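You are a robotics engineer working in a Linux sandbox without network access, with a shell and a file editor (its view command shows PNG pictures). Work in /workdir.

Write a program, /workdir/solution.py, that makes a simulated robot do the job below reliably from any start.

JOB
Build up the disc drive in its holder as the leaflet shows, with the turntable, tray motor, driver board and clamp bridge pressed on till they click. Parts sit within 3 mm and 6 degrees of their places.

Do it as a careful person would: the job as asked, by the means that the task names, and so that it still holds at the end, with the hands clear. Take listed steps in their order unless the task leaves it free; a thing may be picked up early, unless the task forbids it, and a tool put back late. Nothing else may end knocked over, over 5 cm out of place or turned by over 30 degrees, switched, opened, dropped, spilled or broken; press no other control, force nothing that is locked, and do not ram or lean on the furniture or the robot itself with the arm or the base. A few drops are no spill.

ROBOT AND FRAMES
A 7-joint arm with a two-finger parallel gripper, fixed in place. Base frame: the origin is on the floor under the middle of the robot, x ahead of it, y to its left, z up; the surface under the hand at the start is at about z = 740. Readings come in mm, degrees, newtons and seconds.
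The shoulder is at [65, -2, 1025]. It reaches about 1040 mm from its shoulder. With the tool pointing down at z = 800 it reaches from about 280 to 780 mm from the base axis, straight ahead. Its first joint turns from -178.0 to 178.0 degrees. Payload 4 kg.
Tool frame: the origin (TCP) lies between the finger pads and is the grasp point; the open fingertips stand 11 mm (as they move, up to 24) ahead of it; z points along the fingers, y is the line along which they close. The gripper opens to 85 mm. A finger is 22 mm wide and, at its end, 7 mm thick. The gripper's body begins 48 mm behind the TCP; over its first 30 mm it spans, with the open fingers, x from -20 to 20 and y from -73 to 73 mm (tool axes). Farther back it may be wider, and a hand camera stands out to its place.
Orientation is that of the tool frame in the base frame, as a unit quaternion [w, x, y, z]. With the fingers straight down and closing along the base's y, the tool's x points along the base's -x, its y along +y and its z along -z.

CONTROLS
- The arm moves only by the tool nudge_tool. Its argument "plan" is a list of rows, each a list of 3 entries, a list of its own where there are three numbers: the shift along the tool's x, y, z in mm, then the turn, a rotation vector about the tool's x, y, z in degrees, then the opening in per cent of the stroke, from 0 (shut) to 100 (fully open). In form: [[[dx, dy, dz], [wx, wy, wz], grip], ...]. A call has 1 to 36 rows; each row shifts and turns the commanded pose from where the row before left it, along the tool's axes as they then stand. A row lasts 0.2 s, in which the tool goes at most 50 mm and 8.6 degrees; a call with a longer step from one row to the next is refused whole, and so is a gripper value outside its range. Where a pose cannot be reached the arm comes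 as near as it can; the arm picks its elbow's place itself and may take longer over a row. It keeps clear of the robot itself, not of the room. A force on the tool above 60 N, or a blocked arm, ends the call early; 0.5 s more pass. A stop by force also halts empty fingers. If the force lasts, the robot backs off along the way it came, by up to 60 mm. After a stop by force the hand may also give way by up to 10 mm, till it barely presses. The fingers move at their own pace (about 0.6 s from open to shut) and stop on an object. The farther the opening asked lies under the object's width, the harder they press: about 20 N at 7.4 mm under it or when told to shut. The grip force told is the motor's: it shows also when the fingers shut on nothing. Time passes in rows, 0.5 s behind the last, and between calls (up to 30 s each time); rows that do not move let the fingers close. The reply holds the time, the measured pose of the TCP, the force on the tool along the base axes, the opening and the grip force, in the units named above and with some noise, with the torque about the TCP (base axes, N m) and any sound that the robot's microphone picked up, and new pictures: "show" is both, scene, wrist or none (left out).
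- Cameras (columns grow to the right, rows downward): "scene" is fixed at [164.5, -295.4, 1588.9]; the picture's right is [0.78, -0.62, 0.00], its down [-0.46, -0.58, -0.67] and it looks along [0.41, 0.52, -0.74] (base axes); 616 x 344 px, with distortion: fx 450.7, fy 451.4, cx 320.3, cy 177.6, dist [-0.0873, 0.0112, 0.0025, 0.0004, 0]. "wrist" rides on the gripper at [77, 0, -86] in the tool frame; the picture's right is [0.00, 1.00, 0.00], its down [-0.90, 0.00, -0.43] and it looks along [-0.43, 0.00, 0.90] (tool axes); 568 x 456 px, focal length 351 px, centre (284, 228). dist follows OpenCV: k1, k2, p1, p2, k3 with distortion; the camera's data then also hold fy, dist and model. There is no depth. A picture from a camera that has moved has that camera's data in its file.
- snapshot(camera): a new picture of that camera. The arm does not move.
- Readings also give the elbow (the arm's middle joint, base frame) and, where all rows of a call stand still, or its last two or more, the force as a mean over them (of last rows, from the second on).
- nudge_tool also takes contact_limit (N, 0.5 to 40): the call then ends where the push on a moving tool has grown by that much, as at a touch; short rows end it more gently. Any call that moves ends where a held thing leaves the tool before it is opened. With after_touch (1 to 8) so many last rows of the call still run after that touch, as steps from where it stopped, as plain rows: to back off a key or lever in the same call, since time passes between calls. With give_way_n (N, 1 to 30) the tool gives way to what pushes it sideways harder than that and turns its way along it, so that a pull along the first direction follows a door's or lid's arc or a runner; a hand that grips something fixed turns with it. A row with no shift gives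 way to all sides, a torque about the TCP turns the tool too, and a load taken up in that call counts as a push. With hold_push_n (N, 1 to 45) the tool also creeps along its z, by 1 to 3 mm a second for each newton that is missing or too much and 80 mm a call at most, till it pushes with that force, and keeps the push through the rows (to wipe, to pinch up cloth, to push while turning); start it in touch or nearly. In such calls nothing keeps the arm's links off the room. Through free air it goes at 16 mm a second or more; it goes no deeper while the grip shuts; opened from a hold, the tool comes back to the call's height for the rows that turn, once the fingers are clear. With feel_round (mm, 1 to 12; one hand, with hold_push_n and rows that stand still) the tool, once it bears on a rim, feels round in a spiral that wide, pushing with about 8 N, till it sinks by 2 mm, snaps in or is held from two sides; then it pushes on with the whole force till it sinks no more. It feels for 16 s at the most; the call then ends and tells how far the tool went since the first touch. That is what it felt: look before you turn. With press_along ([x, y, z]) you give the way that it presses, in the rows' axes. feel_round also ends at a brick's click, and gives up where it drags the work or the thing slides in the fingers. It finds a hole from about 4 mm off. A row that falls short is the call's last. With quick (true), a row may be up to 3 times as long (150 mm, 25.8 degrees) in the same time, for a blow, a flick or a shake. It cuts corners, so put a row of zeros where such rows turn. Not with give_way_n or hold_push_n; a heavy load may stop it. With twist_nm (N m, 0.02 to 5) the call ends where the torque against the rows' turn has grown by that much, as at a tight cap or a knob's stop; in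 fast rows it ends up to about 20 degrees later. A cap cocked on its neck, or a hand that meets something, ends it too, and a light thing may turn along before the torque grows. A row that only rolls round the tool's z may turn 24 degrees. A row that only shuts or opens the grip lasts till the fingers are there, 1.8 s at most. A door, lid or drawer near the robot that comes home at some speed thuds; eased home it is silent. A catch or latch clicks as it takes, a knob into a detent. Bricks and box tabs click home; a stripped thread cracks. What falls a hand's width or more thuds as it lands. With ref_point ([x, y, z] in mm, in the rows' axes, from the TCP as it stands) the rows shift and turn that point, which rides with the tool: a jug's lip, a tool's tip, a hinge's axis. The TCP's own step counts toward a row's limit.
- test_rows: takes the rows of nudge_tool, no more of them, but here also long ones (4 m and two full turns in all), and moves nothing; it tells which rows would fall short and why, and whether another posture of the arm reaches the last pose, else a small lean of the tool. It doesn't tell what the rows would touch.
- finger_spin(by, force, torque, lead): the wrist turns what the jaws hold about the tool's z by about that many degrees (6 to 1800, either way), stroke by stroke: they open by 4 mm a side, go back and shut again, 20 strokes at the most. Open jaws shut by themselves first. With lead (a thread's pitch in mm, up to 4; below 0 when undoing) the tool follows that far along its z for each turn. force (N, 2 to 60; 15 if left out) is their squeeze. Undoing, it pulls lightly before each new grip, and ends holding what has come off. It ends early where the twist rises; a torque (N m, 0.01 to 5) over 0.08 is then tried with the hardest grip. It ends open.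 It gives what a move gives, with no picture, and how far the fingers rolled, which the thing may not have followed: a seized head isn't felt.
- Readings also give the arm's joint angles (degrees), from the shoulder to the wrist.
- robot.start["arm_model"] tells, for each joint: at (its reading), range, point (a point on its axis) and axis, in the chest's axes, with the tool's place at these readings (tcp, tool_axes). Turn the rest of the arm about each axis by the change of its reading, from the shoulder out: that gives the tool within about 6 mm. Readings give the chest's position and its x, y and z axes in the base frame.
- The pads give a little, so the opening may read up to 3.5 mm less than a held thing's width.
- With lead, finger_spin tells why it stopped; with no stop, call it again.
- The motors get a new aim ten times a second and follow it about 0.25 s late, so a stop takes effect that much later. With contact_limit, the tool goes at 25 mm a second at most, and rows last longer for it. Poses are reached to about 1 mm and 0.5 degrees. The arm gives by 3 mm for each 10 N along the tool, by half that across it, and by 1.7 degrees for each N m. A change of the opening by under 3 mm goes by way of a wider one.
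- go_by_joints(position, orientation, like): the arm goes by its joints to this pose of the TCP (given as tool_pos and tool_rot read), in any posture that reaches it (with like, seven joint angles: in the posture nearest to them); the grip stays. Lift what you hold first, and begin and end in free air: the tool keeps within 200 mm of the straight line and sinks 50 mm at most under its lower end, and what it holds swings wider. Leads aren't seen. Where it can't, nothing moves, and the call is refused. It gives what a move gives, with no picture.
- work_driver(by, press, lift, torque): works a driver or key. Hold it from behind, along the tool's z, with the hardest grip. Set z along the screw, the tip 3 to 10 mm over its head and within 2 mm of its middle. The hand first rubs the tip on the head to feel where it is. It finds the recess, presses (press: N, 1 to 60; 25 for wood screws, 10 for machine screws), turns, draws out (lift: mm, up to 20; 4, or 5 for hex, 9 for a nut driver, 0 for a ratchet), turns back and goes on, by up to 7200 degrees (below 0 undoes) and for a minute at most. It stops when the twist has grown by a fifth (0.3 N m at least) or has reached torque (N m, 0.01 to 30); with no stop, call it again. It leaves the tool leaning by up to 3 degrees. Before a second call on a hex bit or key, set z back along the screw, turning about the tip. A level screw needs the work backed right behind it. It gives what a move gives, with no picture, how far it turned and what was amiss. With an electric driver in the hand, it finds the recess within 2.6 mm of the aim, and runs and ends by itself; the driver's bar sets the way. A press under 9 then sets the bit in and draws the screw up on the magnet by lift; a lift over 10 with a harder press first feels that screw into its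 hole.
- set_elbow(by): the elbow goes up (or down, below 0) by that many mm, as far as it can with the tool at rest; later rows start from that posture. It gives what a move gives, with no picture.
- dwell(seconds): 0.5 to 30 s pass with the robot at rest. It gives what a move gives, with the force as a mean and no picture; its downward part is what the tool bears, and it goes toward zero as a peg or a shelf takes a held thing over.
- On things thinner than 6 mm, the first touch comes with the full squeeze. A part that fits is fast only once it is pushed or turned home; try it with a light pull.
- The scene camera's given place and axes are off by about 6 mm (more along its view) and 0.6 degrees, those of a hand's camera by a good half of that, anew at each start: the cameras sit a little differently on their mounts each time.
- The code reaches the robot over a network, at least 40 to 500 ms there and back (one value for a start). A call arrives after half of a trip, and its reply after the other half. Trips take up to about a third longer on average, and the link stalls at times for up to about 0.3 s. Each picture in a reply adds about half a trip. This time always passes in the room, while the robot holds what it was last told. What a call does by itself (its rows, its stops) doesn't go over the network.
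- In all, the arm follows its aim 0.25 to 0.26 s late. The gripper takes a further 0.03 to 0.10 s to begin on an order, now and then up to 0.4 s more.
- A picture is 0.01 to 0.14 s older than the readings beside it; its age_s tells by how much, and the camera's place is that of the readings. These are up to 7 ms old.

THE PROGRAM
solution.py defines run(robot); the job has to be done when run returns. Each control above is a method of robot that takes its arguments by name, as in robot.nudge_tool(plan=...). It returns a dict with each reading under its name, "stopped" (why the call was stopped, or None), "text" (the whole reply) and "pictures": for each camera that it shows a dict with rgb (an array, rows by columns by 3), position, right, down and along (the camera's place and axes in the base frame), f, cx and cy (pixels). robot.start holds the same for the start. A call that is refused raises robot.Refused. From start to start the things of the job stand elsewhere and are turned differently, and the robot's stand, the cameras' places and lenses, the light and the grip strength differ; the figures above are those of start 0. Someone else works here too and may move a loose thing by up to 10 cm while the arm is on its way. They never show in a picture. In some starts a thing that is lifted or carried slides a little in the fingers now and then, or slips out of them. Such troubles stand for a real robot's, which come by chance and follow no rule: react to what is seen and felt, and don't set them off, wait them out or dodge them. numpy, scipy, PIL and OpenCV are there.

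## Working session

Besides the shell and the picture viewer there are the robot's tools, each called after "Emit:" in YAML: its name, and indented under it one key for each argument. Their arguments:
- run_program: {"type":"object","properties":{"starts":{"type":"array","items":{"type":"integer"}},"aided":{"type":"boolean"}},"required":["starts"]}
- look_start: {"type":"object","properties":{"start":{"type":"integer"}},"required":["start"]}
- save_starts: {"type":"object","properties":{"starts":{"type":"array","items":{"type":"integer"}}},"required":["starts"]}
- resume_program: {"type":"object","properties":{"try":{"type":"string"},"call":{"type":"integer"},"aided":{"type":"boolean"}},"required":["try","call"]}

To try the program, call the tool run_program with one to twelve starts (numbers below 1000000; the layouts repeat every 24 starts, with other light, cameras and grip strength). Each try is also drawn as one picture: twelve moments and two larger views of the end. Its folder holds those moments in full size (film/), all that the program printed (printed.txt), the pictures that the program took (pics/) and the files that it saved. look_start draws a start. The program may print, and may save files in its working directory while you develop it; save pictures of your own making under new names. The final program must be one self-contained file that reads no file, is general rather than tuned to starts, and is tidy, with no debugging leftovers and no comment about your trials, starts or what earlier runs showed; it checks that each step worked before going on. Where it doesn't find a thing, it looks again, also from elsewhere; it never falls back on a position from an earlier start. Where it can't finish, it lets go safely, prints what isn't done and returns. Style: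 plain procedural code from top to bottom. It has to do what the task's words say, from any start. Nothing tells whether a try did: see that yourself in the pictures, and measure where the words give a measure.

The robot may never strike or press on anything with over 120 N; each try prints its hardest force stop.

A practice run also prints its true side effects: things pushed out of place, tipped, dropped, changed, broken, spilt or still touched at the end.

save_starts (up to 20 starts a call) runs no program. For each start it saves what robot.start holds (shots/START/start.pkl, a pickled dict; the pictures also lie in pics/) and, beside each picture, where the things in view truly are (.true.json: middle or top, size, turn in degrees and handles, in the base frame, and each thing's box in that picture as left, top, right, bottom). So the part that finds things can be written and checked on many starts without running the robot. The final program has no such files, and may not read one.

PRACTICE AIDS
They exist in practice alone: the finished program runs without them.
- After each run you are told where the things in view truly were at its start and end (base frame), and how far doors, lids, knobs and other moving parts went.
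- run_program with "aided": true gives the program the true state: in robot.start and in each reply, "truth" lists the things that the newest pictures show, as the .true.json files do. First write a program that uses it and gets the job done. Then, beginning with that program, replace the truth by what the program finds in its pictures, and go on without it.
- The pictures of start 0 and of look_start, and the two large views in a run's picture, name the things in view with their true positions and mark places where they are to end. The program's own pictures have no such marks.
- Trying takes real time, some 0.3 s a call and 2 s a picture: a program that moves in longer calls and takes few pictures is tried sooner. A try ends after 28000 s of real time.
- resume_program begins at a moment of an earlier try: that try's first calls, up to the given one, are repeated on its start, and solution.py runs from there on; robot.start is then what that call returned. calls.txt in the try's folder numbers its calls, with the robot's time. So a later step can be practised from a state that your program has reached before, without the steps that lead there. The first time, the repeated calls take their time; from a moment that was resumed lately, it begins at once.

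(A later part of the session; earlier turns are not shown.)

View /workdir/v/a.png

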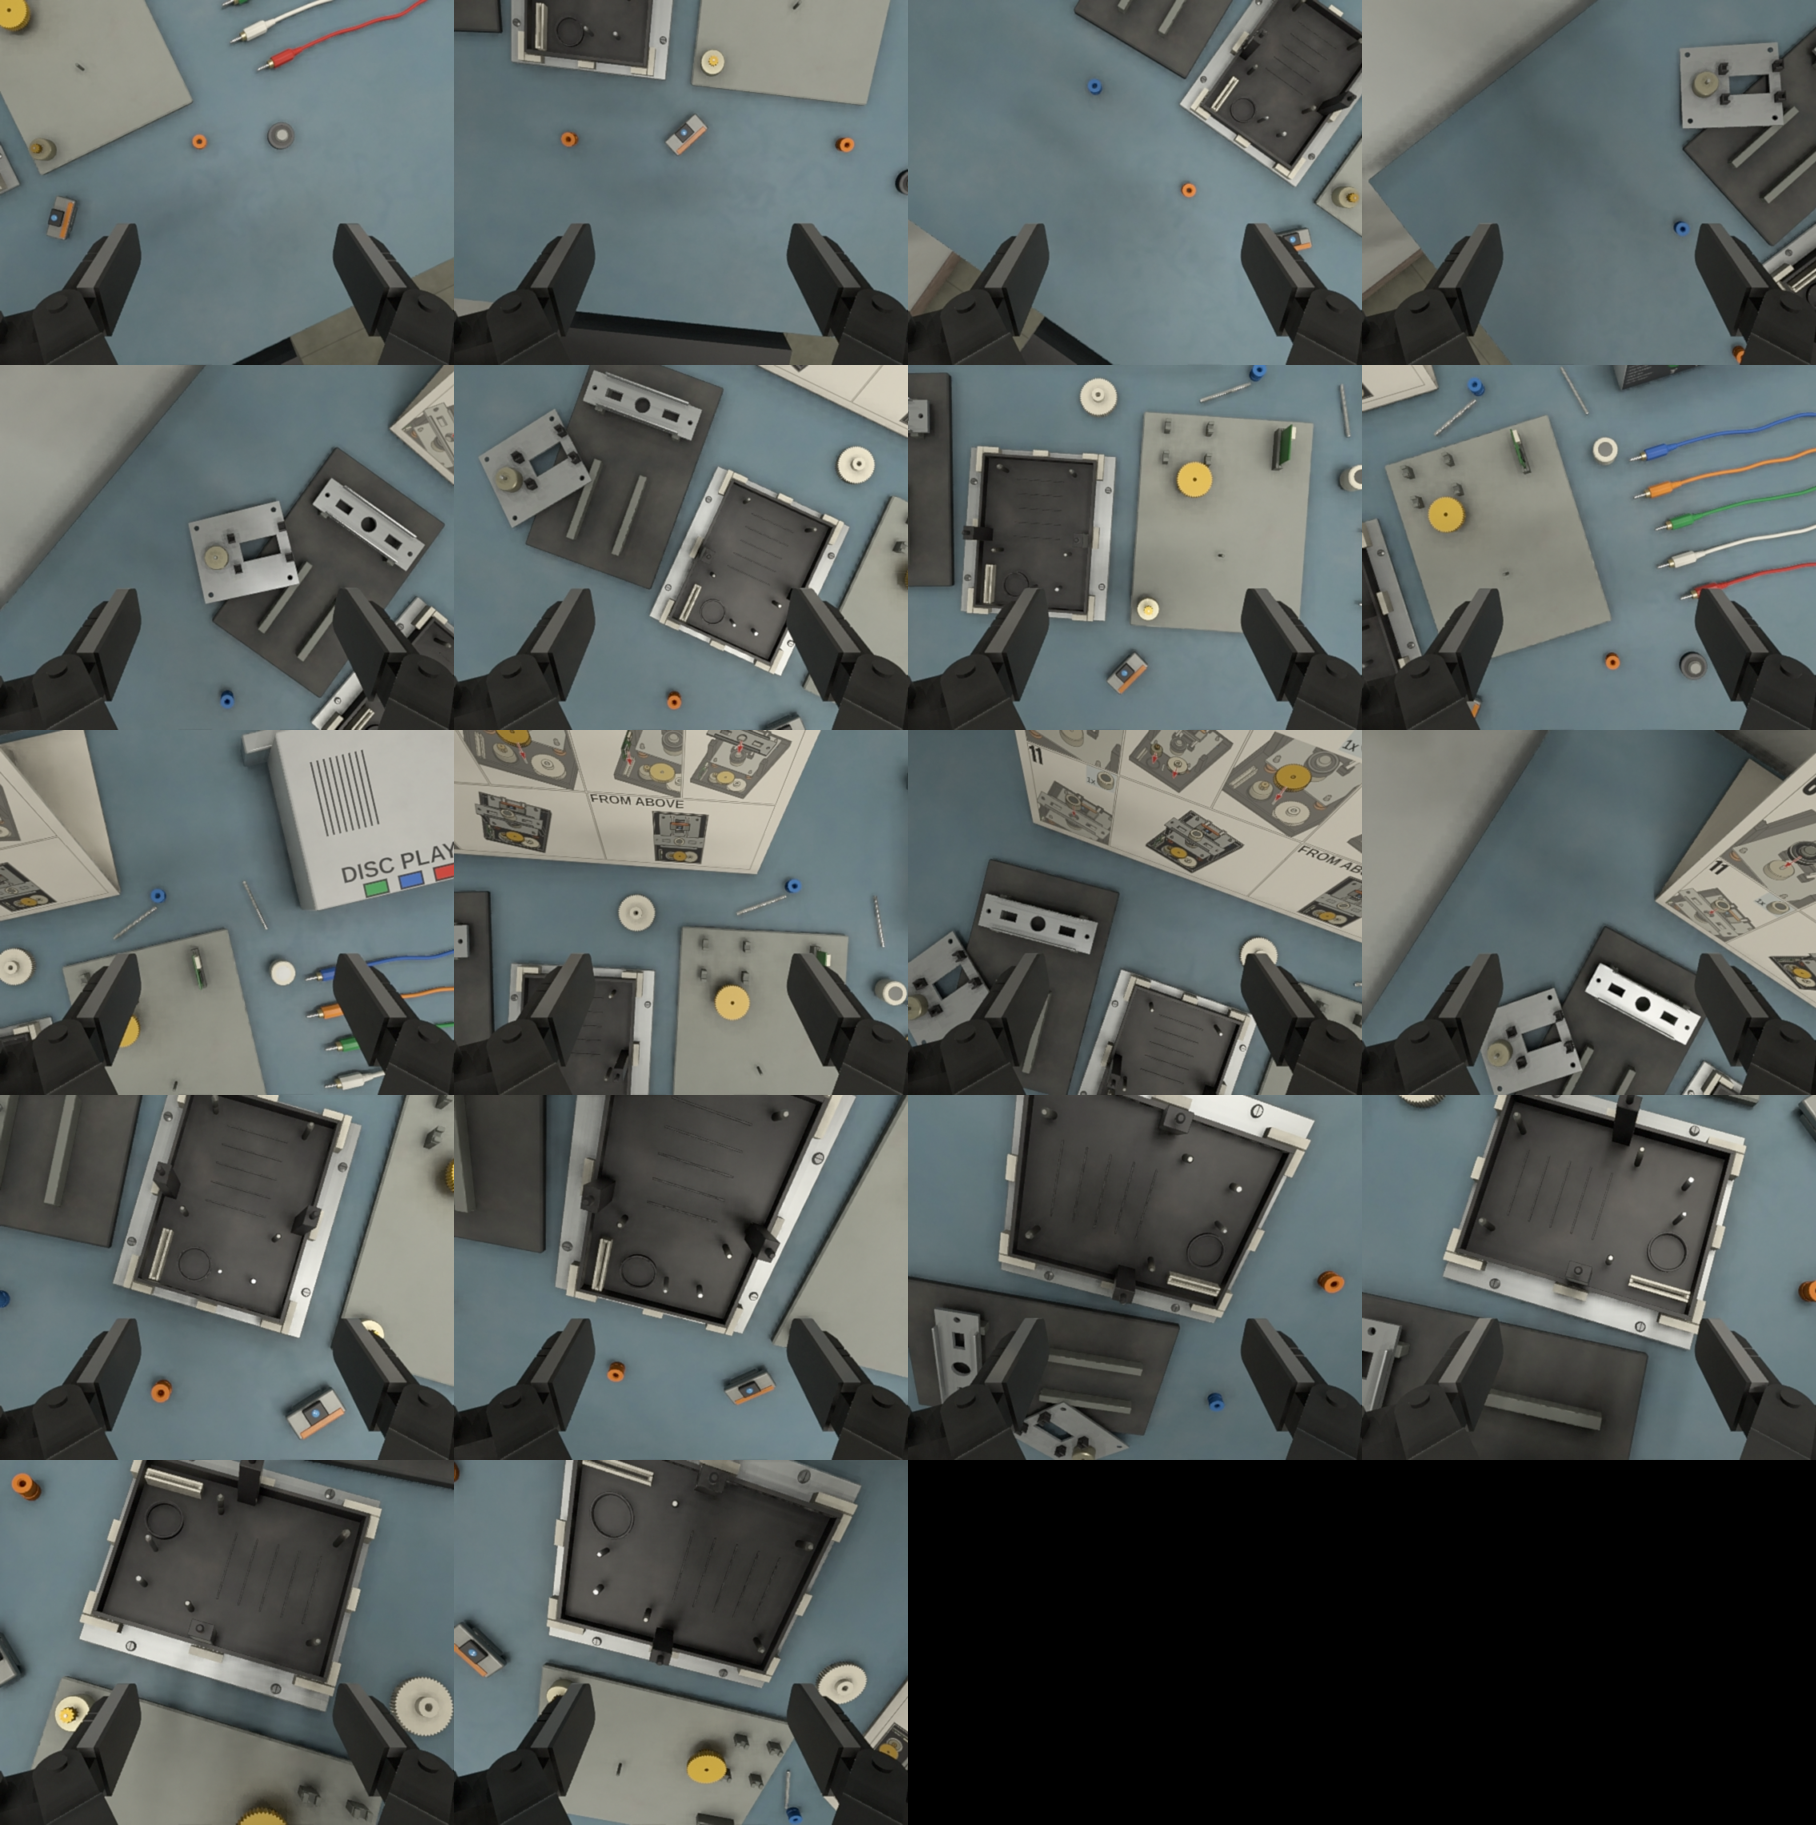

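Emit:
run_program:
  starts: [0,1,4,8,9,11,13,15,16,18,2,5]
  aided: true

```text
start 0: the program ran to its end; ended at 95 s after 52 calls; force stops 0; side effects: none; picture: runs/011_start0/film.png
truly, at the start (base frame, mm): orange damper middle [366.0, 367.0, 745.0], turned -132.0 degrees; orange damper middle [753.0, 100.0, 745.0], turned 79.0 degrees; blue damper middle [428.0, 175.0, 745.0], turned 175.0 degrees; blue damper middle [403.0, 135.0, 745.0], turned 7.0 degrees; motor deck middle [568.0, 535.0, 765.0], turned 90.0 degrees; guide rod middle [442.0, 372.0, 742.0], turned -25.0 degrees; guide rod middle [682.0, 85.0, 750.0], turned -68.0 degrees; laser sled middle [603.0, 204.0, 751.0], turned -169.0 degrees; large gear middle [766.0, 5.0, 746.0], turned -49.0 degrees; double gear middle [518.0, 95.0, 757.0], turned 18.0 degrees; disc clamper middle [535.0, 185.0, 757.0], turned 103.0 degrees; turntable middle [737.0, 305.0, 746.0], turned 114.0 degrees; tray motor middle [464.0, 15.0, 753.0], turned 93.0 degrees; driver board middle [680.0, 38.0, 762.0], turned -90.0 degrees; clamp bridge middle [678.0, 492.0, 762.0], turned -90.0 degrees
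truly, at the end (base frame, mm): orange damper middle [753.0, 100.0, 745.0], turned 79.0 degrees; blue damper middle [428.0, 175.0, 745.0], turned 175.0 degrees; blue damper middle [403.0, 135.0, 745.0], turned 7.0 degrees; motor deck middle [568.0, 535.0, 765.0], turned 90.0 degrees; guide rod middle [682.0, 85.0, 750.0], turned -68.0 degrees; laser sled middle [603.0, 204.0, 751.0], turned -169.0 degrees; large gear middle [766.0, 5.0, 746.0], turned -49.0 degrees; double gear middle [518.0, 95.0, 757.0], turned 18.0 degrees; disc clamper middle [535.0, 185.0, 757.0], turned 103.0 degrees; turntable middle [737.0, 305.0, 746.0], turned 114.0 degrees; tray motor middle [464.0, 15.0, 753.0], turned 93.0 degrees; driver board middle [680.0, 38.0, 762.0], turned -90.0 degrees; blue plug middle [639.0, -98.0, 746.0], turned 90.0 degrees; orange plug middle [598.0, -90.0, 746.0], turned 90.0 degrees; green plug middle [557.0, -102.0, 746.0], turned 90.0 degrees; disc player middle [800.0, -210.0, 769.0], turned -90.0 degrees
[-47.3, -5.5, -19.5, 137.9, -7.2, 22.6, 8.0] 6.0
{'green plug', 'disc player', 'disc drive leaflet', 'drive frame', 'red plug', 'parts board'}
[12.8, 51.3, -30.0, 67.7, 25.0, 67.1, 77.9] 46.3
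[21.4, 48.2, -10.9, 68.1, 8.9, 64.4, 88.1] 47.8
95.0 49

start 1: the program ran to its end; ended at 111 s after 51 calls; force stops 0; side effects: none; picture: runs/011_start1/film.png
truly, at the start (base frame, mm): orange damper middle [430.0, 167.0, 745.0], turned -74.0 degrees; orange damper middle [884.0, -4.0, 745.0], turned -45.0 degrees; blue damper middle [591.0, 54.0, 753.0], turned 55.0 degrees; blue damper middle [536.0, 178.0, 745.0], turned -94.0 degrees; motor deck middle [557.0, 495.0, 767.0], turned 105.0 degrees; guide rod middle [703.0, -33.0, 742.0], turned 136.0 degrees; guide rod middle [654.0, 126.0, 750.0], turned 98.0 degrees; laser sled middle [875.0, 57.0, 748.0], turned 82.0 degrees; large gear middle [503.0, 335.0, 746.0], turned -100.0 degrees; double gear middle [482.0, -46.0, 749.0], turned 53.0 degrees; disc clamper middle [637.0, -34.0, 749.0], turned -63.0 degrees; turntable middle [484.0, 179.0, 746.0], turned -26.0 degrees; tray motor middle [757.0, 101.0, 757.0], turned -90.0 degrees; driver board middle [780.0, 38.0, 762.0], turned -90.0 degrees; clamp bridge middle [667.0, 476.0, 762.0], turned -118.0 degrees; drive frame middle [670.0, 300.0, 770.0], turned -90.0 degrees
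truly, at the end (base frame, mm): orange damper middle [430.0, 167.0, 745.0], turned -74.0 degrees; orange damper middle [884.0, -4.0, 745.0], turned -45.0 degrees; blue damper middle [591.0, 54.0, 753.0], turned 55.0 degrees; blue damper middle [536.0, 178.0, 745.0], turned -94.0 degrees; motor deck middle [557.0, 495.0, 767.0], turned 105.0 degrees; guide rod middle [703.0, -33.0, 742.0], turned 136.0 degrees; guide rod middle [654.0, 126.0, 750.0], turned 98.0 degrees; laser sled middle [875.0, 57.0, 748.0], turned 82.0 degrees; large gear middle [503.0, 335.0, 746.0], turned -100.0 degrees; double gear middle [482.0, -46.0, 749.0], turned 53.0 degrees; disc clamper middle [637.0, -34.0, 749.0], turned -63.0 degrees; turntable middle [484.0, 179.0, 746.0], turned -26.0 degrees; tray motor middle [757.0, 101.0, 757.0], turned -90.0 degrees; driver board middle [780.0, 38.0, 762.0], turned -90.0 degrees; clamp bridge middle [667.0, 476.0, 762.0], turned -118.0 degrees; drive frame middle [670.0, 300.0, 770.0], turned -90.0 degrees
[-50.4, -5.7, -22.4, 138.1, -7.9, 22.4, 8.7] 7.4
{'drive frame', 'red plug', 'orange plug', 'parts board'}
[18.5, 63.2, -17.3, 36.6, 15.8, 81.8, 87.4] 50.4
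[18.5, 63.2, -17.3, 36.6, 15.8, 81.8, 87.4] 50.4
110.4 49

start 4: the program ran to its end; ended at 125 s after 52 calls; force stops 0; side effects: none; picture: runs/011_start4/film.png
truly, at the start (base frame, mm): orange damper middle [584.0, 391.0, 748.0], turned 37.0 degrees; orange damper middle [360.0, 97.0, 745.0], turned -50.0 degrees; blue damper middle [431.0, 69.0, 745.0], turned 78.0 degrees; blue damper middle [450.0, 242.0, 745.0], turned 133.0 degrees; motor deck middle [530.0, 528.0, 755.0], turned -62.0 degrees; guide rod middle [783.0, 426.0, 747.0], turned -166.0 degrees; guide rod middle [490.0, 306.0, 742.0], turned 56.0 degrees; laser sled middle [805.0, -13.0, 748.0], turned 50.0 degrees; large gear middle [776.0, 347.0, 746.0], turned 153.0 degrees; double gear middle [731.0, 120.0, 757.0], turned -128.0 degrees; disc clamper middle [421.0, 190.0, 749.0], turned -108.0 degrees; turntable middle [651.0, -61.0, 752.0], turned 64.0 degrees; tray motor middle [652.0, 85.0, 757.0], turned 51.0 degrees; driver board middle [730.0, 38.0, 762.0], turned -90.0 degrees; clamp bridge middle [745.0, 514.0, 762.0], turned -91.0 degrees; drive frame middle [620.0, 300.0, 770.0], turned -90.0 degrees
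truly, at the end (base frame, mm): orange damper middle [584.0, 391.0, 748.0], turned 37.0 degrees; orange damper middle [360.0, 97.0, 745.0], turned -50.0 degrees; blue damper middle [431.0, 69.0, 745.0], turned 78.0 degrees; blue damper middle [450.0, 242.0, 745.0], turned 133.0 degrees; motor deck middle [530.0, 528.0, 755.0], turned -62.0 degrees; guide rod middle [783.0, 426.0, 747.0], turned -166.0 degrees; guide rod middle [490.0, 306.0, 742.0], turned 56.0 degrees; laser sled middle [805.0, -13.0, 748.0], turned 50.0 degrees; large gear middle [776.0, 347.0, 746.0], turned 153.0 degrees; double gear middle [731.0, 120.0, 757.0], turned -128.0 degrees; disc clamper middle [421.0, 190.0, 749.0], turned -108.0 degrees; turntable middle [653.0, -30.0, 746.0], turned 75.0 degrees; tray motor middle [652.0, 85.0, 757.0], turned 51.0 degrees; driver board middle [730.0, 38.0, 762.0], turned -90.0 degrees; clamp bridge middle [745.0, 514.0, 762.0], turned -91.0 degrees; parts board middle [680.0, 515.0, 749.0], turned -91.0 degrees
[-49.1, -5.5, -21.5, 137.8, -7.0, 22.6, 7.5] 7.9
{'drive frame', 'blue plug', 'parts board', 'red plug'}
[15.4, 56.2, -24.8, 54.6, 21.7, 73.0, 81.8] 56.5
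[17.4, 55.3, -19.2, 54.7, 16.8, 72.2, 84.4] 58.2
124.8 49

start 8: the program ran to its end; ended at 116 s after 52 calls; force stops 0; side effects: none; picture: runs/011_start8/film.png
truly, at the start (base frame, mm): orange damper middle [555.0, -101.0, 753.0], turned -96.0 degrees; orange damper middle [713.0, -158.0, 747.0], turned 179.0 degrees; blue damper middle [437.0, -36.0, 745.0], turned 73.0 degrees; blue damper middle [662.0, -79.0, 753.0], turned 12.0 degrees; motor deck middle [415.0, 370.0, 762.0], turned 93.0 degrees; guide rod middle [703.0, 246.0, 742.0], turned -99.0 degrees; guide rod middle [442.0, -14.0, 742.0], turned -157.0 degrees; laser sled middle [428.0, 127.0, 747.0], turned 75.0 degrees; large gear middle [417.0, -122.0, 746.0], turned 127.0 degrees; double gear middle [372.0, 122.0, 749.0], turned 86.0 degrees; disc clamper middle [578.0, -231.0, 753.0], turned -114.0 degrees; turntable middle [747.0, -4.0, 746.0], turned 163.0 degrees; tray motor middle [450.0, -116.0, 750.0], turned -34.0 degrees; driver board middle [680.0, -112.0, 762.0], turned -90.0 degrees; clamp bridge middle [597.0, 365.0, 762.0], turned -86.0 degrees; parts board middle [595.0, -55.0, 751.0], turned -90.0 degrees
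truly, at the end (base frame, mm): orange damper middle [555.0, -101.0, 753.0], turned -96.0 degrees; orange damper middle [713.0, -158.0, 747.0], turned 179.0 degrees; blue damper middle [437.0, -36.0, 745.0], turned 73.0 degrees; blue damper middle [662.0, -79.0, 753.0], turned 12.0 degrees; motor deck middle [415.0, 370.0, 762.0], turned 93.0 degrees; guide rod middle [703.0, 246.0, 742.0], turned -99.0 degrees; guide rod middle [442.0, -14.0, 742.0], turned -157.0 degrees; laser sled middle [428.0, 127.0, 747.0], turned 75.0 degrees; large gear middle [417.0, -122.0, 746.0], turned 127.0 degrees; double gear middle [372.0, 122.0, 749.0], turned 86.0 degrees; disc clamper middle [578.0, -231.0, 753.0], turned -114.0 degrees; turntable middle [747.0, -4.0, 746.0], turned 163.0 degrees; tray motor middle [450.0, -116.0, 750.0], turned -34.0 degrees; driver board middle [680.0, -112.0, 762.0], turned -90.0 degrees; clamp bridge middle [597.0, 365.0, 762.0], turned -86.0 degrees; parts board middle [532.0, 361.0, 749.0], turned -86.0 degrees
[-49.1, -5.7, -21.4, 138.0, -7.3, 22.3, 8.0] 8.6
{'red plug', 'white plug', 'parts board', 'drive frame', 'blue plug', 'disc drive leaflet'}
[-8.0, 45.8, -36.7, 82.8, 29.2, 60.8, 71.7] 55.1
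[7.6, 40.6, -7.9, 83.5, 5.9, 56.2, 89.5] 57.2
116.1 49

start 9: the program ran to its end; ended at 95 s after 52 calls; force stops 0; side effects: none; picture: runs/011_start9/film.png
truly, at the start (base frame, mm): orange damper middle [474.0, 201.0, 745.0], turned -123.0 degrees; orange damper middle [755.0, 194.0, 745.0], turned -56.0 degrees; blue damper middle [688.0, -7.0, 753.0], turned 81.0 degrees; blue damper middle [657.0, 53.0, 747.0], turned 180.0 degrees; motor deck middle [431.0, 394.0, 754.0], turned 144.0 degrees; guide rod middle [654.0, -182.0, 742.0], turned -95.0 degrees; guide rod middle [514.0, -97.0, 742.0], turned -172.0 degrees; laser sled middle [402.0, 27.0, 748.0], turned 95.0 degrees; large gear middle [411.0, -61.0, 746.0], turned 70.0 degrees; double gear middle [845.0, -178.0, 749.0], turned -135.0 degrees; disc clamper middle [457.0, 42.0, 749.0], turned -108.0 degrees; turntable middle [774.0, 85.0, 746.0], turned 112.0 degrees; tray motor middle [413.0, 89.0, 750.0], turned -4.0 degrees; driver board middle [730.0, -112.0, 762.0], turned -90.0 degrees; clamp bridge middle [643.0, 326.0, 762.0], turned -111.0 degrees; red plug middle [525.0, -256.0, 746.0], turned 90.0 degrees
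truly, at the end (base frame, mm): orange damper middle [474.0, 201.0, 745.0], turned -123.0 degrees; orange damper middle [755.0, 194.0, 745.0], turned -56.0 degrees; blue damper middle [688.0, -7.0, 753.0], turned 81.0 degrees; blue damper middle [657.0, 53.0, 747.0], turned 180.0 degrees; motor deck middle [431.0, 394.0, 754.0], turned 144.0 degrees; guide rod middle [654.0, -182.0, 742.0], turned -95.0 degrees; guide rod middle [514.0, -97.0, 742.0], turned -172.0 degrees; laser sled middle [402.0, 27.0, 748.0], turned 95.0 degrees; large gear middle [411.0, -61.0, 746.0], turned 70.0 degrees; double gear middle [845.0, -178.0, 749.0], turned -135.0 degrees; disc clamper middle [457.0, 42.0, 749.0], turned -108.0 degrees; turntable middle [774.0, 85.0, 746.0], turned 112.0 degrees; tray motor middle [413.0, 89.0, 750.0], turned -4.0 degrees; driver board middle [730.0, -112.0, 762.0], turned -90.0 degrees; clamp bridge middle [643.0, 326.0, 762.0], turned -111.0 degrees; blue plug middle [689.0, -248.0, 746.0], turned 90.0 degrees
[-46.3, -5.4, -19.1, 137.9, -5.7, 22.5, 5.9] 7.7
{'white plug', 'blue plug', 'red plug', 'parts board', 'drive frame'}
[-4.0, 50.2, -31.7, 70.7, 26.0, 66.1, 76.1] 46.9
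[3.7, 47.2, -15.2, 71.1, 12.1, 63.3, 85.3] 48.3
95.3 49

start 11: the program ran to its end; ended at 110 s after 51 calls; force stops 0; side effects: none; picture: runs/011_start11/film.png
truly, at the start (base frame, mm): orange damper middle [787.0, -141.0, 745.0], turned 35.0 degrees; orange damper middle [791.0, 181.0, 745.0], turned -98.0 degrees; blue damper middle [492.0, 201.0, 745.0], turned 31.0 degrees; blue damper middle [534.0, 99.0, 749.0], turned 60.0 degrees; motor deck middle [540.0, 416.0, 767.0], turned 47.0 degrees; guide rod middle [536.0, -3.0, 750.0], turned -91.0 degrees; guide rod middle [600.0, -153.0, 742.0], turned 46.0 degrees; laser sled middle [616.0, -55.0, 755.0], turned -172.0 degrees; large gear middle [843.0, 36.0, 746.0], turned -130.0 degrees; double gear middle [713.0, -17.0, 757.0], turned 97.0 degrees; disc clamper middle [693.0, -123.0, 749.0], turned -15.0 degrees; turntable middle [637.0, 99.0, 751.0], turned -17.0 degrees; tray motor middle [528.0, -84.0, 757.0], turned -28.0 degrees; driver board middle [730.0, -62.0, 762.0], turned -90.0 degrees; clamp bridge middle [639.0, 378.0, 762.0], turned -123.0 degrees; red plug middle [525.0, -206.0, 746.0], turned 90.0 degrees
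truly, at the end (base frame, mm): orange damper middle [787.0, -141.0, 745.0], turned 35.0 degrees; orange damper middle [791.0, 181.0, 745.0], turned -98.0 degrees; blue damper middle [492.0, 201.0, 745.0], turned 31.0 degrees; blue damper middle [534.0, 99.0, 749.0], turned 60.0 degrees; motor deck middle [540.0, 416.0, 767.0], turned 47.0 degrees; guide rod middle [536.0, -3.0, 750.0], turned -91.0 degrees; guide rod middle [600.0, -153.0, 742.0], turned 46.0 degrees; laser sled middle [616.0, -55.0, 755.0], turned -172.0 degrees; large gear middle [843.0, 36.0, 746.0], turned -130.0 degrees; double gear middle [713.0, -17.0, 757.0], turned 97.0 degrees; disc clamper middle [693.0, -123.0, 749.0], turned -15.0 degrees; turntable middle [637.0, 99.0, 751.0], turned -17.0 degrees; tray motor middle [528.0, -84.0, 757.0], turned -28.0 degrees; driver board middle [730.0, -62.0, 762.0], turned -90.0 degrees; clamp bridge middle [639.0, 378.0, 762.0], turned -123.0 degrees; drive frame middle [620.0, 200.0, 770.0], turned -90.0 degrees
[-47.0, -5.5, -19.5, 137.6, -6.3, 22.9, 6.7] 8.6
{'red plug', 'blue plug', 'drive frame', 'parts board', 'white plug'}
[2.2, 51.0, -28.8, 67.7, 23.6, 66.9, 78.7] 49.1
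[11.3, 48.1, -8.9, 68.1, 6.9, 64.4, 89.5] 50.8
110.0 49

start 13: the program ran to its end; ended at 107 s after 52 calls; force stops 0; side effects: none; picture: runs/011_start13/film.png
truly, at the start (base frame, mm): orange damper middle [494.0, 180.0, 745.0], turned -93.0 degrees; orange damper middle [763.0, -126.0, 745.0], turned -37.0 degrees; blue damper middle [838.0, 115.0, 747.0], turned -12.0 degrees; blue damper middle [662.0, -117.0, 745.0], turned 89.0 degrees; motor deck middle [594.0, 481.0, 761.0], turned -6.0 degrees; guide rod middle [715.0, -173.0, 742.0], turned -12.0 degrees; guide rod middle [504.0, 3.0, 742.0], turned 175.0 degrees; laser sled middle [538.0, -167.0, 748.0], turned 98.0 degrees; large gear middle [788.0, 289.0, 746.0], turned 88.0 degrees; double gear middle [536.0, 274.0, 749.0], turned 76.0 degrees; disc clamper middle [721.0, 35.0, 757.0], turned 60.0 degrees; turntable middle [455.0, 95.0, 746.0], turned -28.0 degrees; tray motor middle [633.0, 16.0, 757.0], turned 63.0 degrees; driver board middle [803.0, -47.0, 762.0], turned -91.0 degrees; clamp bridge middle [754.0, 442.0, 762.0], turned -81.0 degrees; drive frame middle [670.0, 200.0, 770.0], turned -90.0 degrees
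truly, at the end (base frame, mm): orange damper middle [494.0, 180.0, 745.0], turned -93.0 degrees; orange damper middle [763.0, -126.0, 745.0], turned -37.0 degrees; blue damper middle [838.0, 115.0, 747.0], turned -12.0 degrees; blue damper middle [662.0, -117.0, 745.0], turned 89.0 degrees; motor deck middle [594.0, 481.0, 761.0], turned -6.0 degrees; guide rod middle [715.0, -173.0, 742.0], turned -12.0 degrees; guide rod middle [504.0, 3.0, 742.0], turned 175.0 degrees; laser sled middle [538.0, -167.0, 748.0], turned 98.0 degrees; large gear middle [788.0, 289.0, 746.0], turned 88.0 degrees; disc clamper middle [721.0, 35.0, 757.0], turned 60.0 degrees; turntable middle [455.0, 95.0, 746.0], turned -28.0 degrees; tray motor middle [633.0, 16.0, 757.0], turned 63.0 degrees; driver board middle [803.0, -47.0, 762.0], turned -91.0 degrees; clamp bridge middle [754.0, 442.0, 762.0], turned -81.0 degrees; red plug middle [575.0, -206.0, 746.0], turned 90.0 degrees; white plug middle [616.0, -192.0, 746.0], turned 90.0 degrees
[-49.3, -5.7, -21.5, 137.9, -7.8, 22.5, 8.4] 7.3
{'orange plug', 'red plug', 'parts board', 'drive frame'}
[5.5, 57.4, -25.0, 51.8, 21.6, 74.8, 83.0] 50.4
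[7.2, 56.7, -20.2, 51.9, 17.4, 74.1, 85.1] 51.7
107.1 49

start 15: the program ran to its end; ended at 110 s after 52 calls; force stops 0; side effects: none; picture: runs/011_start15/film.png
truly, at the start (base frame, mm): orange damper middle [345.0, -35.0, 745.0], turned 128.0 degrees; orange damper middle [738.0, 18.0, 745.0], turned -148.0 degrees; blue damper middle [422.0, 35.0, 745.0], turned -171.0 degrees; blue damper middle [604.0, -181.0, 753.0], turned -151.0 degrees; motor deck middle [440.0, 297.0, 759.0], turned 130.0 degrees; guide rod middle [590.0, -177.0, 750.0], turned -170.0 degrees; guide rod middle [717.0, 91.0, 742.0], turned -46.0 degrees; laser sled middle [736.0, -45.0, 749.0], turned -27.0 degrees; large gear middle [838.0, -183.0, 746.0], turned 31.0 degrees; double gear middle [766.0, -202.0, 749.0], turned 34.0 degrees; disc clamper middle [402.0, -200.0, 749.0], turned -95.0 degrees; turntable middle [670.0, -240.0, 746.0], turned 175.0 degrees; tray motor middle [396.0, 107.0, 750.0], turned -116.0 degrees; driver board middle [680.0, -162.0, 762.0], turned -90.0 degrees; clamp bridge middle [643.0, 335.0, 762.0], turned -76.0 degrees; drive frame middle [570.0, 100.0, 770.0], turned -90.0 degrees
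truly, at the end (base frame, mm): orange damper middle [345.0, -35.0, 745.0], turned 128.0 degrees; orange damper middle [738.0, 18.0, 745.0], turned -148.0 degrees; blue damper middle [422.0, 35.0, 745.0], turned -171.0 degrees; blue damper middle [604.0, -181.0, 753.0], turned -151.0 degrees; motor deck middle [440.0, 297.0, 759.0], turned 130.0 degrees; guide rod middle [590.0, -177.0, 750.0], turned -170.0 degrees; guide rod middle [717.0, 91.0, 742.0], turned -46.0 degrees; laser sled middle [736.0, -45.0, 749.0], turned -27.0 degrees; large gear middle [838.0, -183.0, 746.0], turned 31.0 degrees; double gear middle [766.0, -202.0, 749.0], turned 34.0 degrees; disc clamper middle [402.0, -200.0, 749.0], turned -95.0 degrees; turntable middle [670.0, -240.0, 746.0], turned 175.0 degrees; tray motor middle [396.0, 107.0, 750.0], turned -116.0 degrees; driver board middle [680.0, -162.0, 762.0], turned -90.0 degrees; clamp bridge middle [643.0, 335.0, 762.0], turned -76.0 degrees; blue plug middle [639.0, -298.0, 746.0], turned 90.0 degrees
[-50.9, -5.7, -22.9, 137.9, -7.9, 22.6, 8.7] 7.0
{'disc drive leaflet', 'parts board', 'red plug', 'drive frame'}
[-14.7, 45.3, -38.8, 85.2, 31.0, 60.5, 69.9] 49.2
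[-0.5, 39.9, -12.8, 85.7, 10.1, 55.6, 86.0] 51.1
110.0 49

start 16: the program ran to its end; ended at 123 s after 52 calls; force stops 0; side effects: none; picture: runs/011_start16/film.png
truly, at the start (base frame, mm): orange damper middle [738.0, -57.0, 749.0], turned -135.0 degrees; orange damper middle [477.0, 276.0, 745.0], turned 87.0 degrees; blue damper middle [788.0, 76.0, 745.0], turned -173.0 degrees; blue damper middle [482.0, 44.0, 745.0], turned 98.0 degrees; motor deck middle [528.0, 535.0, 763.0], turned -54.0 degrees; guide rod middle [641.0, 122.0, 750.0], turned 45.0 degrees; guide rod middle [508.0, -12.0, 747.0], turned -63.0 degrees; laser sled middle [605.0, -101.0, 748.0], turned -68.0 degrees; large gear middle [820.0, 9.0, 746.0], turned -66.0 degrees; double gear middle [404.0, 132.0, 749.0], turned -51.0 degrees; disc clamper middle [753.0, 198.0, 749.0], turned -147.0 degrees; turntable middle [759.0, 347.0, 746.0], turned 114.0 degrees; tray motor middle [468.0, 152.0, 750.0], turned 153.0 degrees; driver board middle [730.0, -12.0, 762.0], turned -90.0 degrees; clamp bridge middle [656.0, 478.0, 762.0], turned -91.0 degrees; red plug middle [525.0, -156.0, 746.0], turned 90.0 degrees
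truly, at the end (base frame, mm): orange damper middle [738.0, -57.0, 749.0], turned -135.0 degrees; orange damper middle [477.0, 276.0, 745.0], turned 87.0 degrees; blue damper middle [788.0, 76.0, 745.0], turned -173.0 degrees; blue damper middle [482.0, 44.0, 745.0], turned 98.0 degrees; motor deck middle [528.0, 535.0, 763.0], turned -54.0 degrees; guide rod middle [641.0, 122.0, 750.0], turned 45.0 degrees; guide rod middle [508.0, -12.0, 747.0], turned -63.0 degrees; laser sled middle [605.0, -101.0, 748.0], turned -68.0 degrees; large gear middle [820.0, 9.0, 746.0], turned -66.0 degrees; double gear middle [404.0, 132.0, 749.0], turned -51.0 degrees; disc clamper middle [753.0, 198.0, 749.0], turned -147.0 degrees; turntable middle [759.0, 347.0, 746.0], turned 114.0 degrees; tray motor middle [468.0, 152.0, 750.0], turned 153.0 degrees; driver board middle [730.0, -12.0, 762.0], turned -90.0 degrees; clamp bridge middle [656.0, 478.0, 762.0], turned -91.0 degrees; parts board middle [591.0, 479.0, 749.0], turned -91.0 degrees
[-48.9, -5.6, -21.0, 137.9, -7.9, 22.7, 8.4] 8.4
{'drive frame', 'red plug', 'blue plug', 'parts board'}
[8.3, 54.1, -28.5, 60.8, 24.2, 70.4, 79.5] 57.1
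[16.2, 51.2, -9.3, 61.4, 7.9, 67.8, 89.0] 59.1
122.6 49

start 18: the program ran to its end; ended at 98 s after 53 calls; force stops 0; side effects: none; picture: runs/011_start18/film.png
truly, at the start (base frame, mm): orange damper middle [788.0, -175.0, 745.0], turned 74.0 degrees; orange damper middle [463.0, -11.0, 753.0], turned 173.0 degrees; blue damper middle [745.0, -120.0, 745.0], turned -163.0 degrees; motor deck middle [516.0, 457.0, 759.0], turned 49.0 degrees; guide rod middle [475.0, -61.0, 750.0], turned -25.0 degrees; guide rod middle [587.0, -74.0, 750.0], turned -11.0 degrees; laser sled middle [433.0, 34.0, 749.0], turned -49.0 degrees; large gear middle [408.0, 219.0, 746.0], turned 15.0 degrees; double gear middle [733.0, 145.0, 749.0], turned 168.0 degrees; disc clamper middle [695.0, -179.0, 749.0], turned -158.0 degrees; turntable middle [403.0, -129.0, 746.0], turned -81.0 degrees; tray motor middle [601.0, 30.0, 757.0], turned -162.0 degrees; driver board middle [668.0, -88.0, 762.0], turned -85.0 degrees; clamp bridge middle [687.0, 360.0, 762.0], turned -97.0 degrees; parts board middle [578.0, -38.0, 751.0], turned -85.0 degrees; white plug middle [516.0, -242.0, 746.0], turned 90.0 degrees
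truly, at the end (base frame, mm): orange damper middle [788.0, -175.0, 745.0], turned 74.0 degrees; orange damper middle [463.0, -11.0, 753.0], turned 173.0 degrees; blue damper middle [735.0, 93.0, 745.0], turned 83.0 degrees; blue damper middle [745.0, -120.0, 745.0], turned -163.0 degrees; motor deck middle [516.0, 457.0, 759.0], turned 49.0 degrees; guide rod middle [475.0, -61.0, 750.0], turned -25.0 degrees; guide rod middle [587.0, -74.0, 750.0], turned -11.0 degrees; laser sled middle [433.0, 34.0, 749.0], turned -49.0 degrees; large gear middle [408.0, 219.0, 746.0], turned 15.0 degrees; double gear middle [733.0, 145.0, 749.0], turned 168.0 degrees; disc clamper middle [695.0, -179.0, 749.0], turned -158.0 degrees; turntable middle [403.0, -129.0, 746.0], turned -81.0 degrees; tray motor middle [601.0, 30.0, 757.0], turned -162.0 degrees; driver board middle [668.0, -88.0, 762.0], turned -85.0 degrees; clamp bridge middle [687.0, 360.0, 762.0], turned -97.0 degrees; blue plug middle [639.0, -248.0, 746.0], turned 90.0 degrees
[-49.9, -5.7, -21.9, 138.1, -8.1, 22.3, 8.8] 8.6
{'parts board', 'disc drive leaflet', 'red plug', 'blue plug', 'drive frame', 'white plug', 'orange plug', 'green plug'}
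[-7.9, 46.0, -36.9, 82.4, 29.3, 61.3, 72.0] 47.9
[7.6, 40.7, -8.0, 83.2, 5.9, 56.6, 89.7] 49.7
97.8 49

start 2: the program ran to its end; ended at 124 s after 52 calls; force stops 0; side effects: none; picture: runs/011_start2/film.png
truly, at the start (base frame, mm): orange damper middle [653.0, -40.0, 753.0], turned -48.0 degrees; orange damper middle [711.0, -192.0, 745.0], turned -39.0 degrees; blue damper middle [421.0, 61.0, 745.0], turned -159.0 degrees; blue damper middle [593.0, 6.0, 753.0], turned -164.0 degrees; motor deck middle [481.0, 402.0, 761.0], turned 118.0 degrees; guide rod middle [541.0, -174.0, 747.0], turned -12.0 degrees; guide rod middle [564.0, -78.0, 750.0], turned 99.0 degrees; laser sled middle [741.0, 157.0, 748.0], turned 108.0 degrees; large gear middle [434.0, 133.0, 746.0], turned 4.0 degrees; double gear middle [418.0, -101.0, 749.0], turned 97.0 degrees; disc clamper middle [438.0, -22.0, 749.0], turned -59.0 degrees; turntable middle [528.0, 52.0, 746.0], turned -95.0 degrees; tray motor middle [627.0, 25.0, 757.0], turned -176.0 degrees; driver board middle [708.0, -116.0, 762.0], turned -88.0 degrees; clamp bridge middle [609.0, 397.0, 762.0], turned -64.0 degrees; red plug middle [475.0, -256.0, 746.0], turned 90.0 degrees
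truly, at the end (base frame, mm): orange damper middle [653.0, -40.0, 753.0], turned -48.0 degrees; orange damper middle [711.0, -192.0, 745.0], turned -39.0 degrees; blue damper middle [421.0, 61.0, 745.0], turned -159.0 degrees; blue damper middle [593.0, 6.0, 753.0], turned -164.0 degrees; motor deck middle [481.0, 402.0, 761.0], turned 118.0 degrees; guide rod middle [541.0, -174.0, 747.0], turned -12.0 degrees; guide rod middle [564.0, -78.0, 750.0], turned 99.0 degrees; laser sled middle [741.0, 157.0, 748.0], turned 108.0 degrees; large gear middle [434.0, 133.0, 746.0], turned 4.0 degrees; double gear middle [418.0, -101.0, 749.0], turned 97.0 degrees; disc clamper middle [438.0, -22.0, 749.0], turned -59.0 degrees; turntable middle [528.0, 52.0, 746.0], turned -95.0 degrees; tray motor middle [627.0, 25.0, 757.0], turned -176.0 degrees; driver board middle [708.0, -116.0, 762.0], turned -88.0 degrees; clamp bridge middle [609.0, 397.0, 762.0], turned -64.0 degrees; parts board middle [550.0, 369.0, 749.0], turned -64.0 degrees
[-45.6, -5.5, -18.4, 137.9, -5.9, 22.6, 5.9] 9.2
{'drive frame', 'disc drive leaflet', 'red plug', 'blue plug', 'white plug', 'parts board'}
[-3.6, 49.7, -30.9, 71.0, 25.5, 66.0, 76.6] 58.5
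[3.4, 46.9, -16.0, 71.5, 13.1, 63.3, 84.8] 60.4
123.5 49

start 5: the program ran to its end; ended at 104 s after 52 calls; force stops 0; side effects: none; picture: runs/011_start5/film.png
truly, at the start (base frame, mm): orange damper middle [610.0, 52.0, 753.0], turned -98.0 degrees; orange damper middle [700.0, 246.0, 745.0], turned -90.0 degrees; blue damper middle [781.0, -95.0, 745.0], turned -11.0 degrees; blue damper middle [689.0, -80.0, 745.0], turned -23.0 degrees; motor deck middle [523.0, 430.0, 764.0], turned 166.0 degrees; guide rod middle [584.0, -118.0, 742.0], turned 137.0 degrees; guide rod middle [339.0, 98.0, 742.0], turned 40.0 degrees; laser sled middle [371.0, -59.0, 748.0], turned 119.0 degrees; large gear middle [336.0, 139.0, 746.0], turned -32.0 degrees; double gear middle [409.0, 122.0, 749.0], turned 164.0 degrees; disc clamper middle [655.0, 66.0, 757.0], turned -25.0 degrees; turntable middle [785.0, 7.0, 746.0], turned 152.0 degrees; tray motor middle [502.0, 157.0, 754.0], turned 63.0 degrees; driver board middle [686.0, 2.0, 762.0], turned -89.0 degrees; clamp bridge middle [630.0, 500.0, 762.0], turned -78.0 degrees; orange plug middle [598.0, -140.0, 746.0], turned 90.0 degrees
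truly, at the end (base frame, mm): orange damper middle [610.0, 52.0, 753.0], turned -98.0 degrees; orange damper middle [700.0, 246.0, 745.0], turned -90.0 degrees; blue damper middle [781.0, -95.0, 745.0], turned -11.0 degrees; blue damper middle [689.0, -80.0, 745.0], turned -23.0 degrees; motor deck middle [523.0, 430.0, 764.0], turned 166.0 degrees; guide rod middle [584.0, -118.0, 742.0], turned 137.0 degrees; guide rod middle [339.0, 98.0, 742.0], turned 40.0 degrees; laser sled middle [371.0, -59.0, 748.0], turned 119.0 degrees; large gear middle [336.0, 139.0, 746.0], turned -32.0 degrees; double gear middle [409.0, 122.0, 749.0], turned 164.0 degrees; disc clamper middle [655.0, 66.0, 757.0], turned -25.0 degrees; turntable middle [785.0, 7.0, 746.0], turned 152.0 degrees; tray motor middle [502.0, 157.0, 754.0], turned 63.0 degrees; driver board middle [686.0, 2.0, 762.0], turned -89.0 degrees; clamp bridge middle [630.0, 500.0, 762.0], turned -78.0 degrees; parts board middle [566.0, 486.0, 749.0], turned -78.0 degrees
[-49.5, -5.7, -22.0, 138.1, -6.9, 22.3, 7.3] 9.2
{'blue plug', 'parts board', 'drive frame', 'white plug', 'red plug', 'orange plug', 'disc drive leaflet'}
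[6.8, 48.6, -30.9, 74.1, 25.8, 64.3, 75.8] 49.6
[14.5, 45.7, -15.1, 74.5, 12.6, 61.5, 84.8] 51.1
103.8 49
```

```bash
cd /workdir; ls runs
```

```text
002_start1
003_start0
004_start0
005_start6
006_start6
007_start6
008_start6
009_start12
009_start8
010_start12
011_start0
011_start1
011_start11
011_start13
011_start15
011_start16
011_start18
011_start2
011_start4
011_start5
011_start8
011_start9
```

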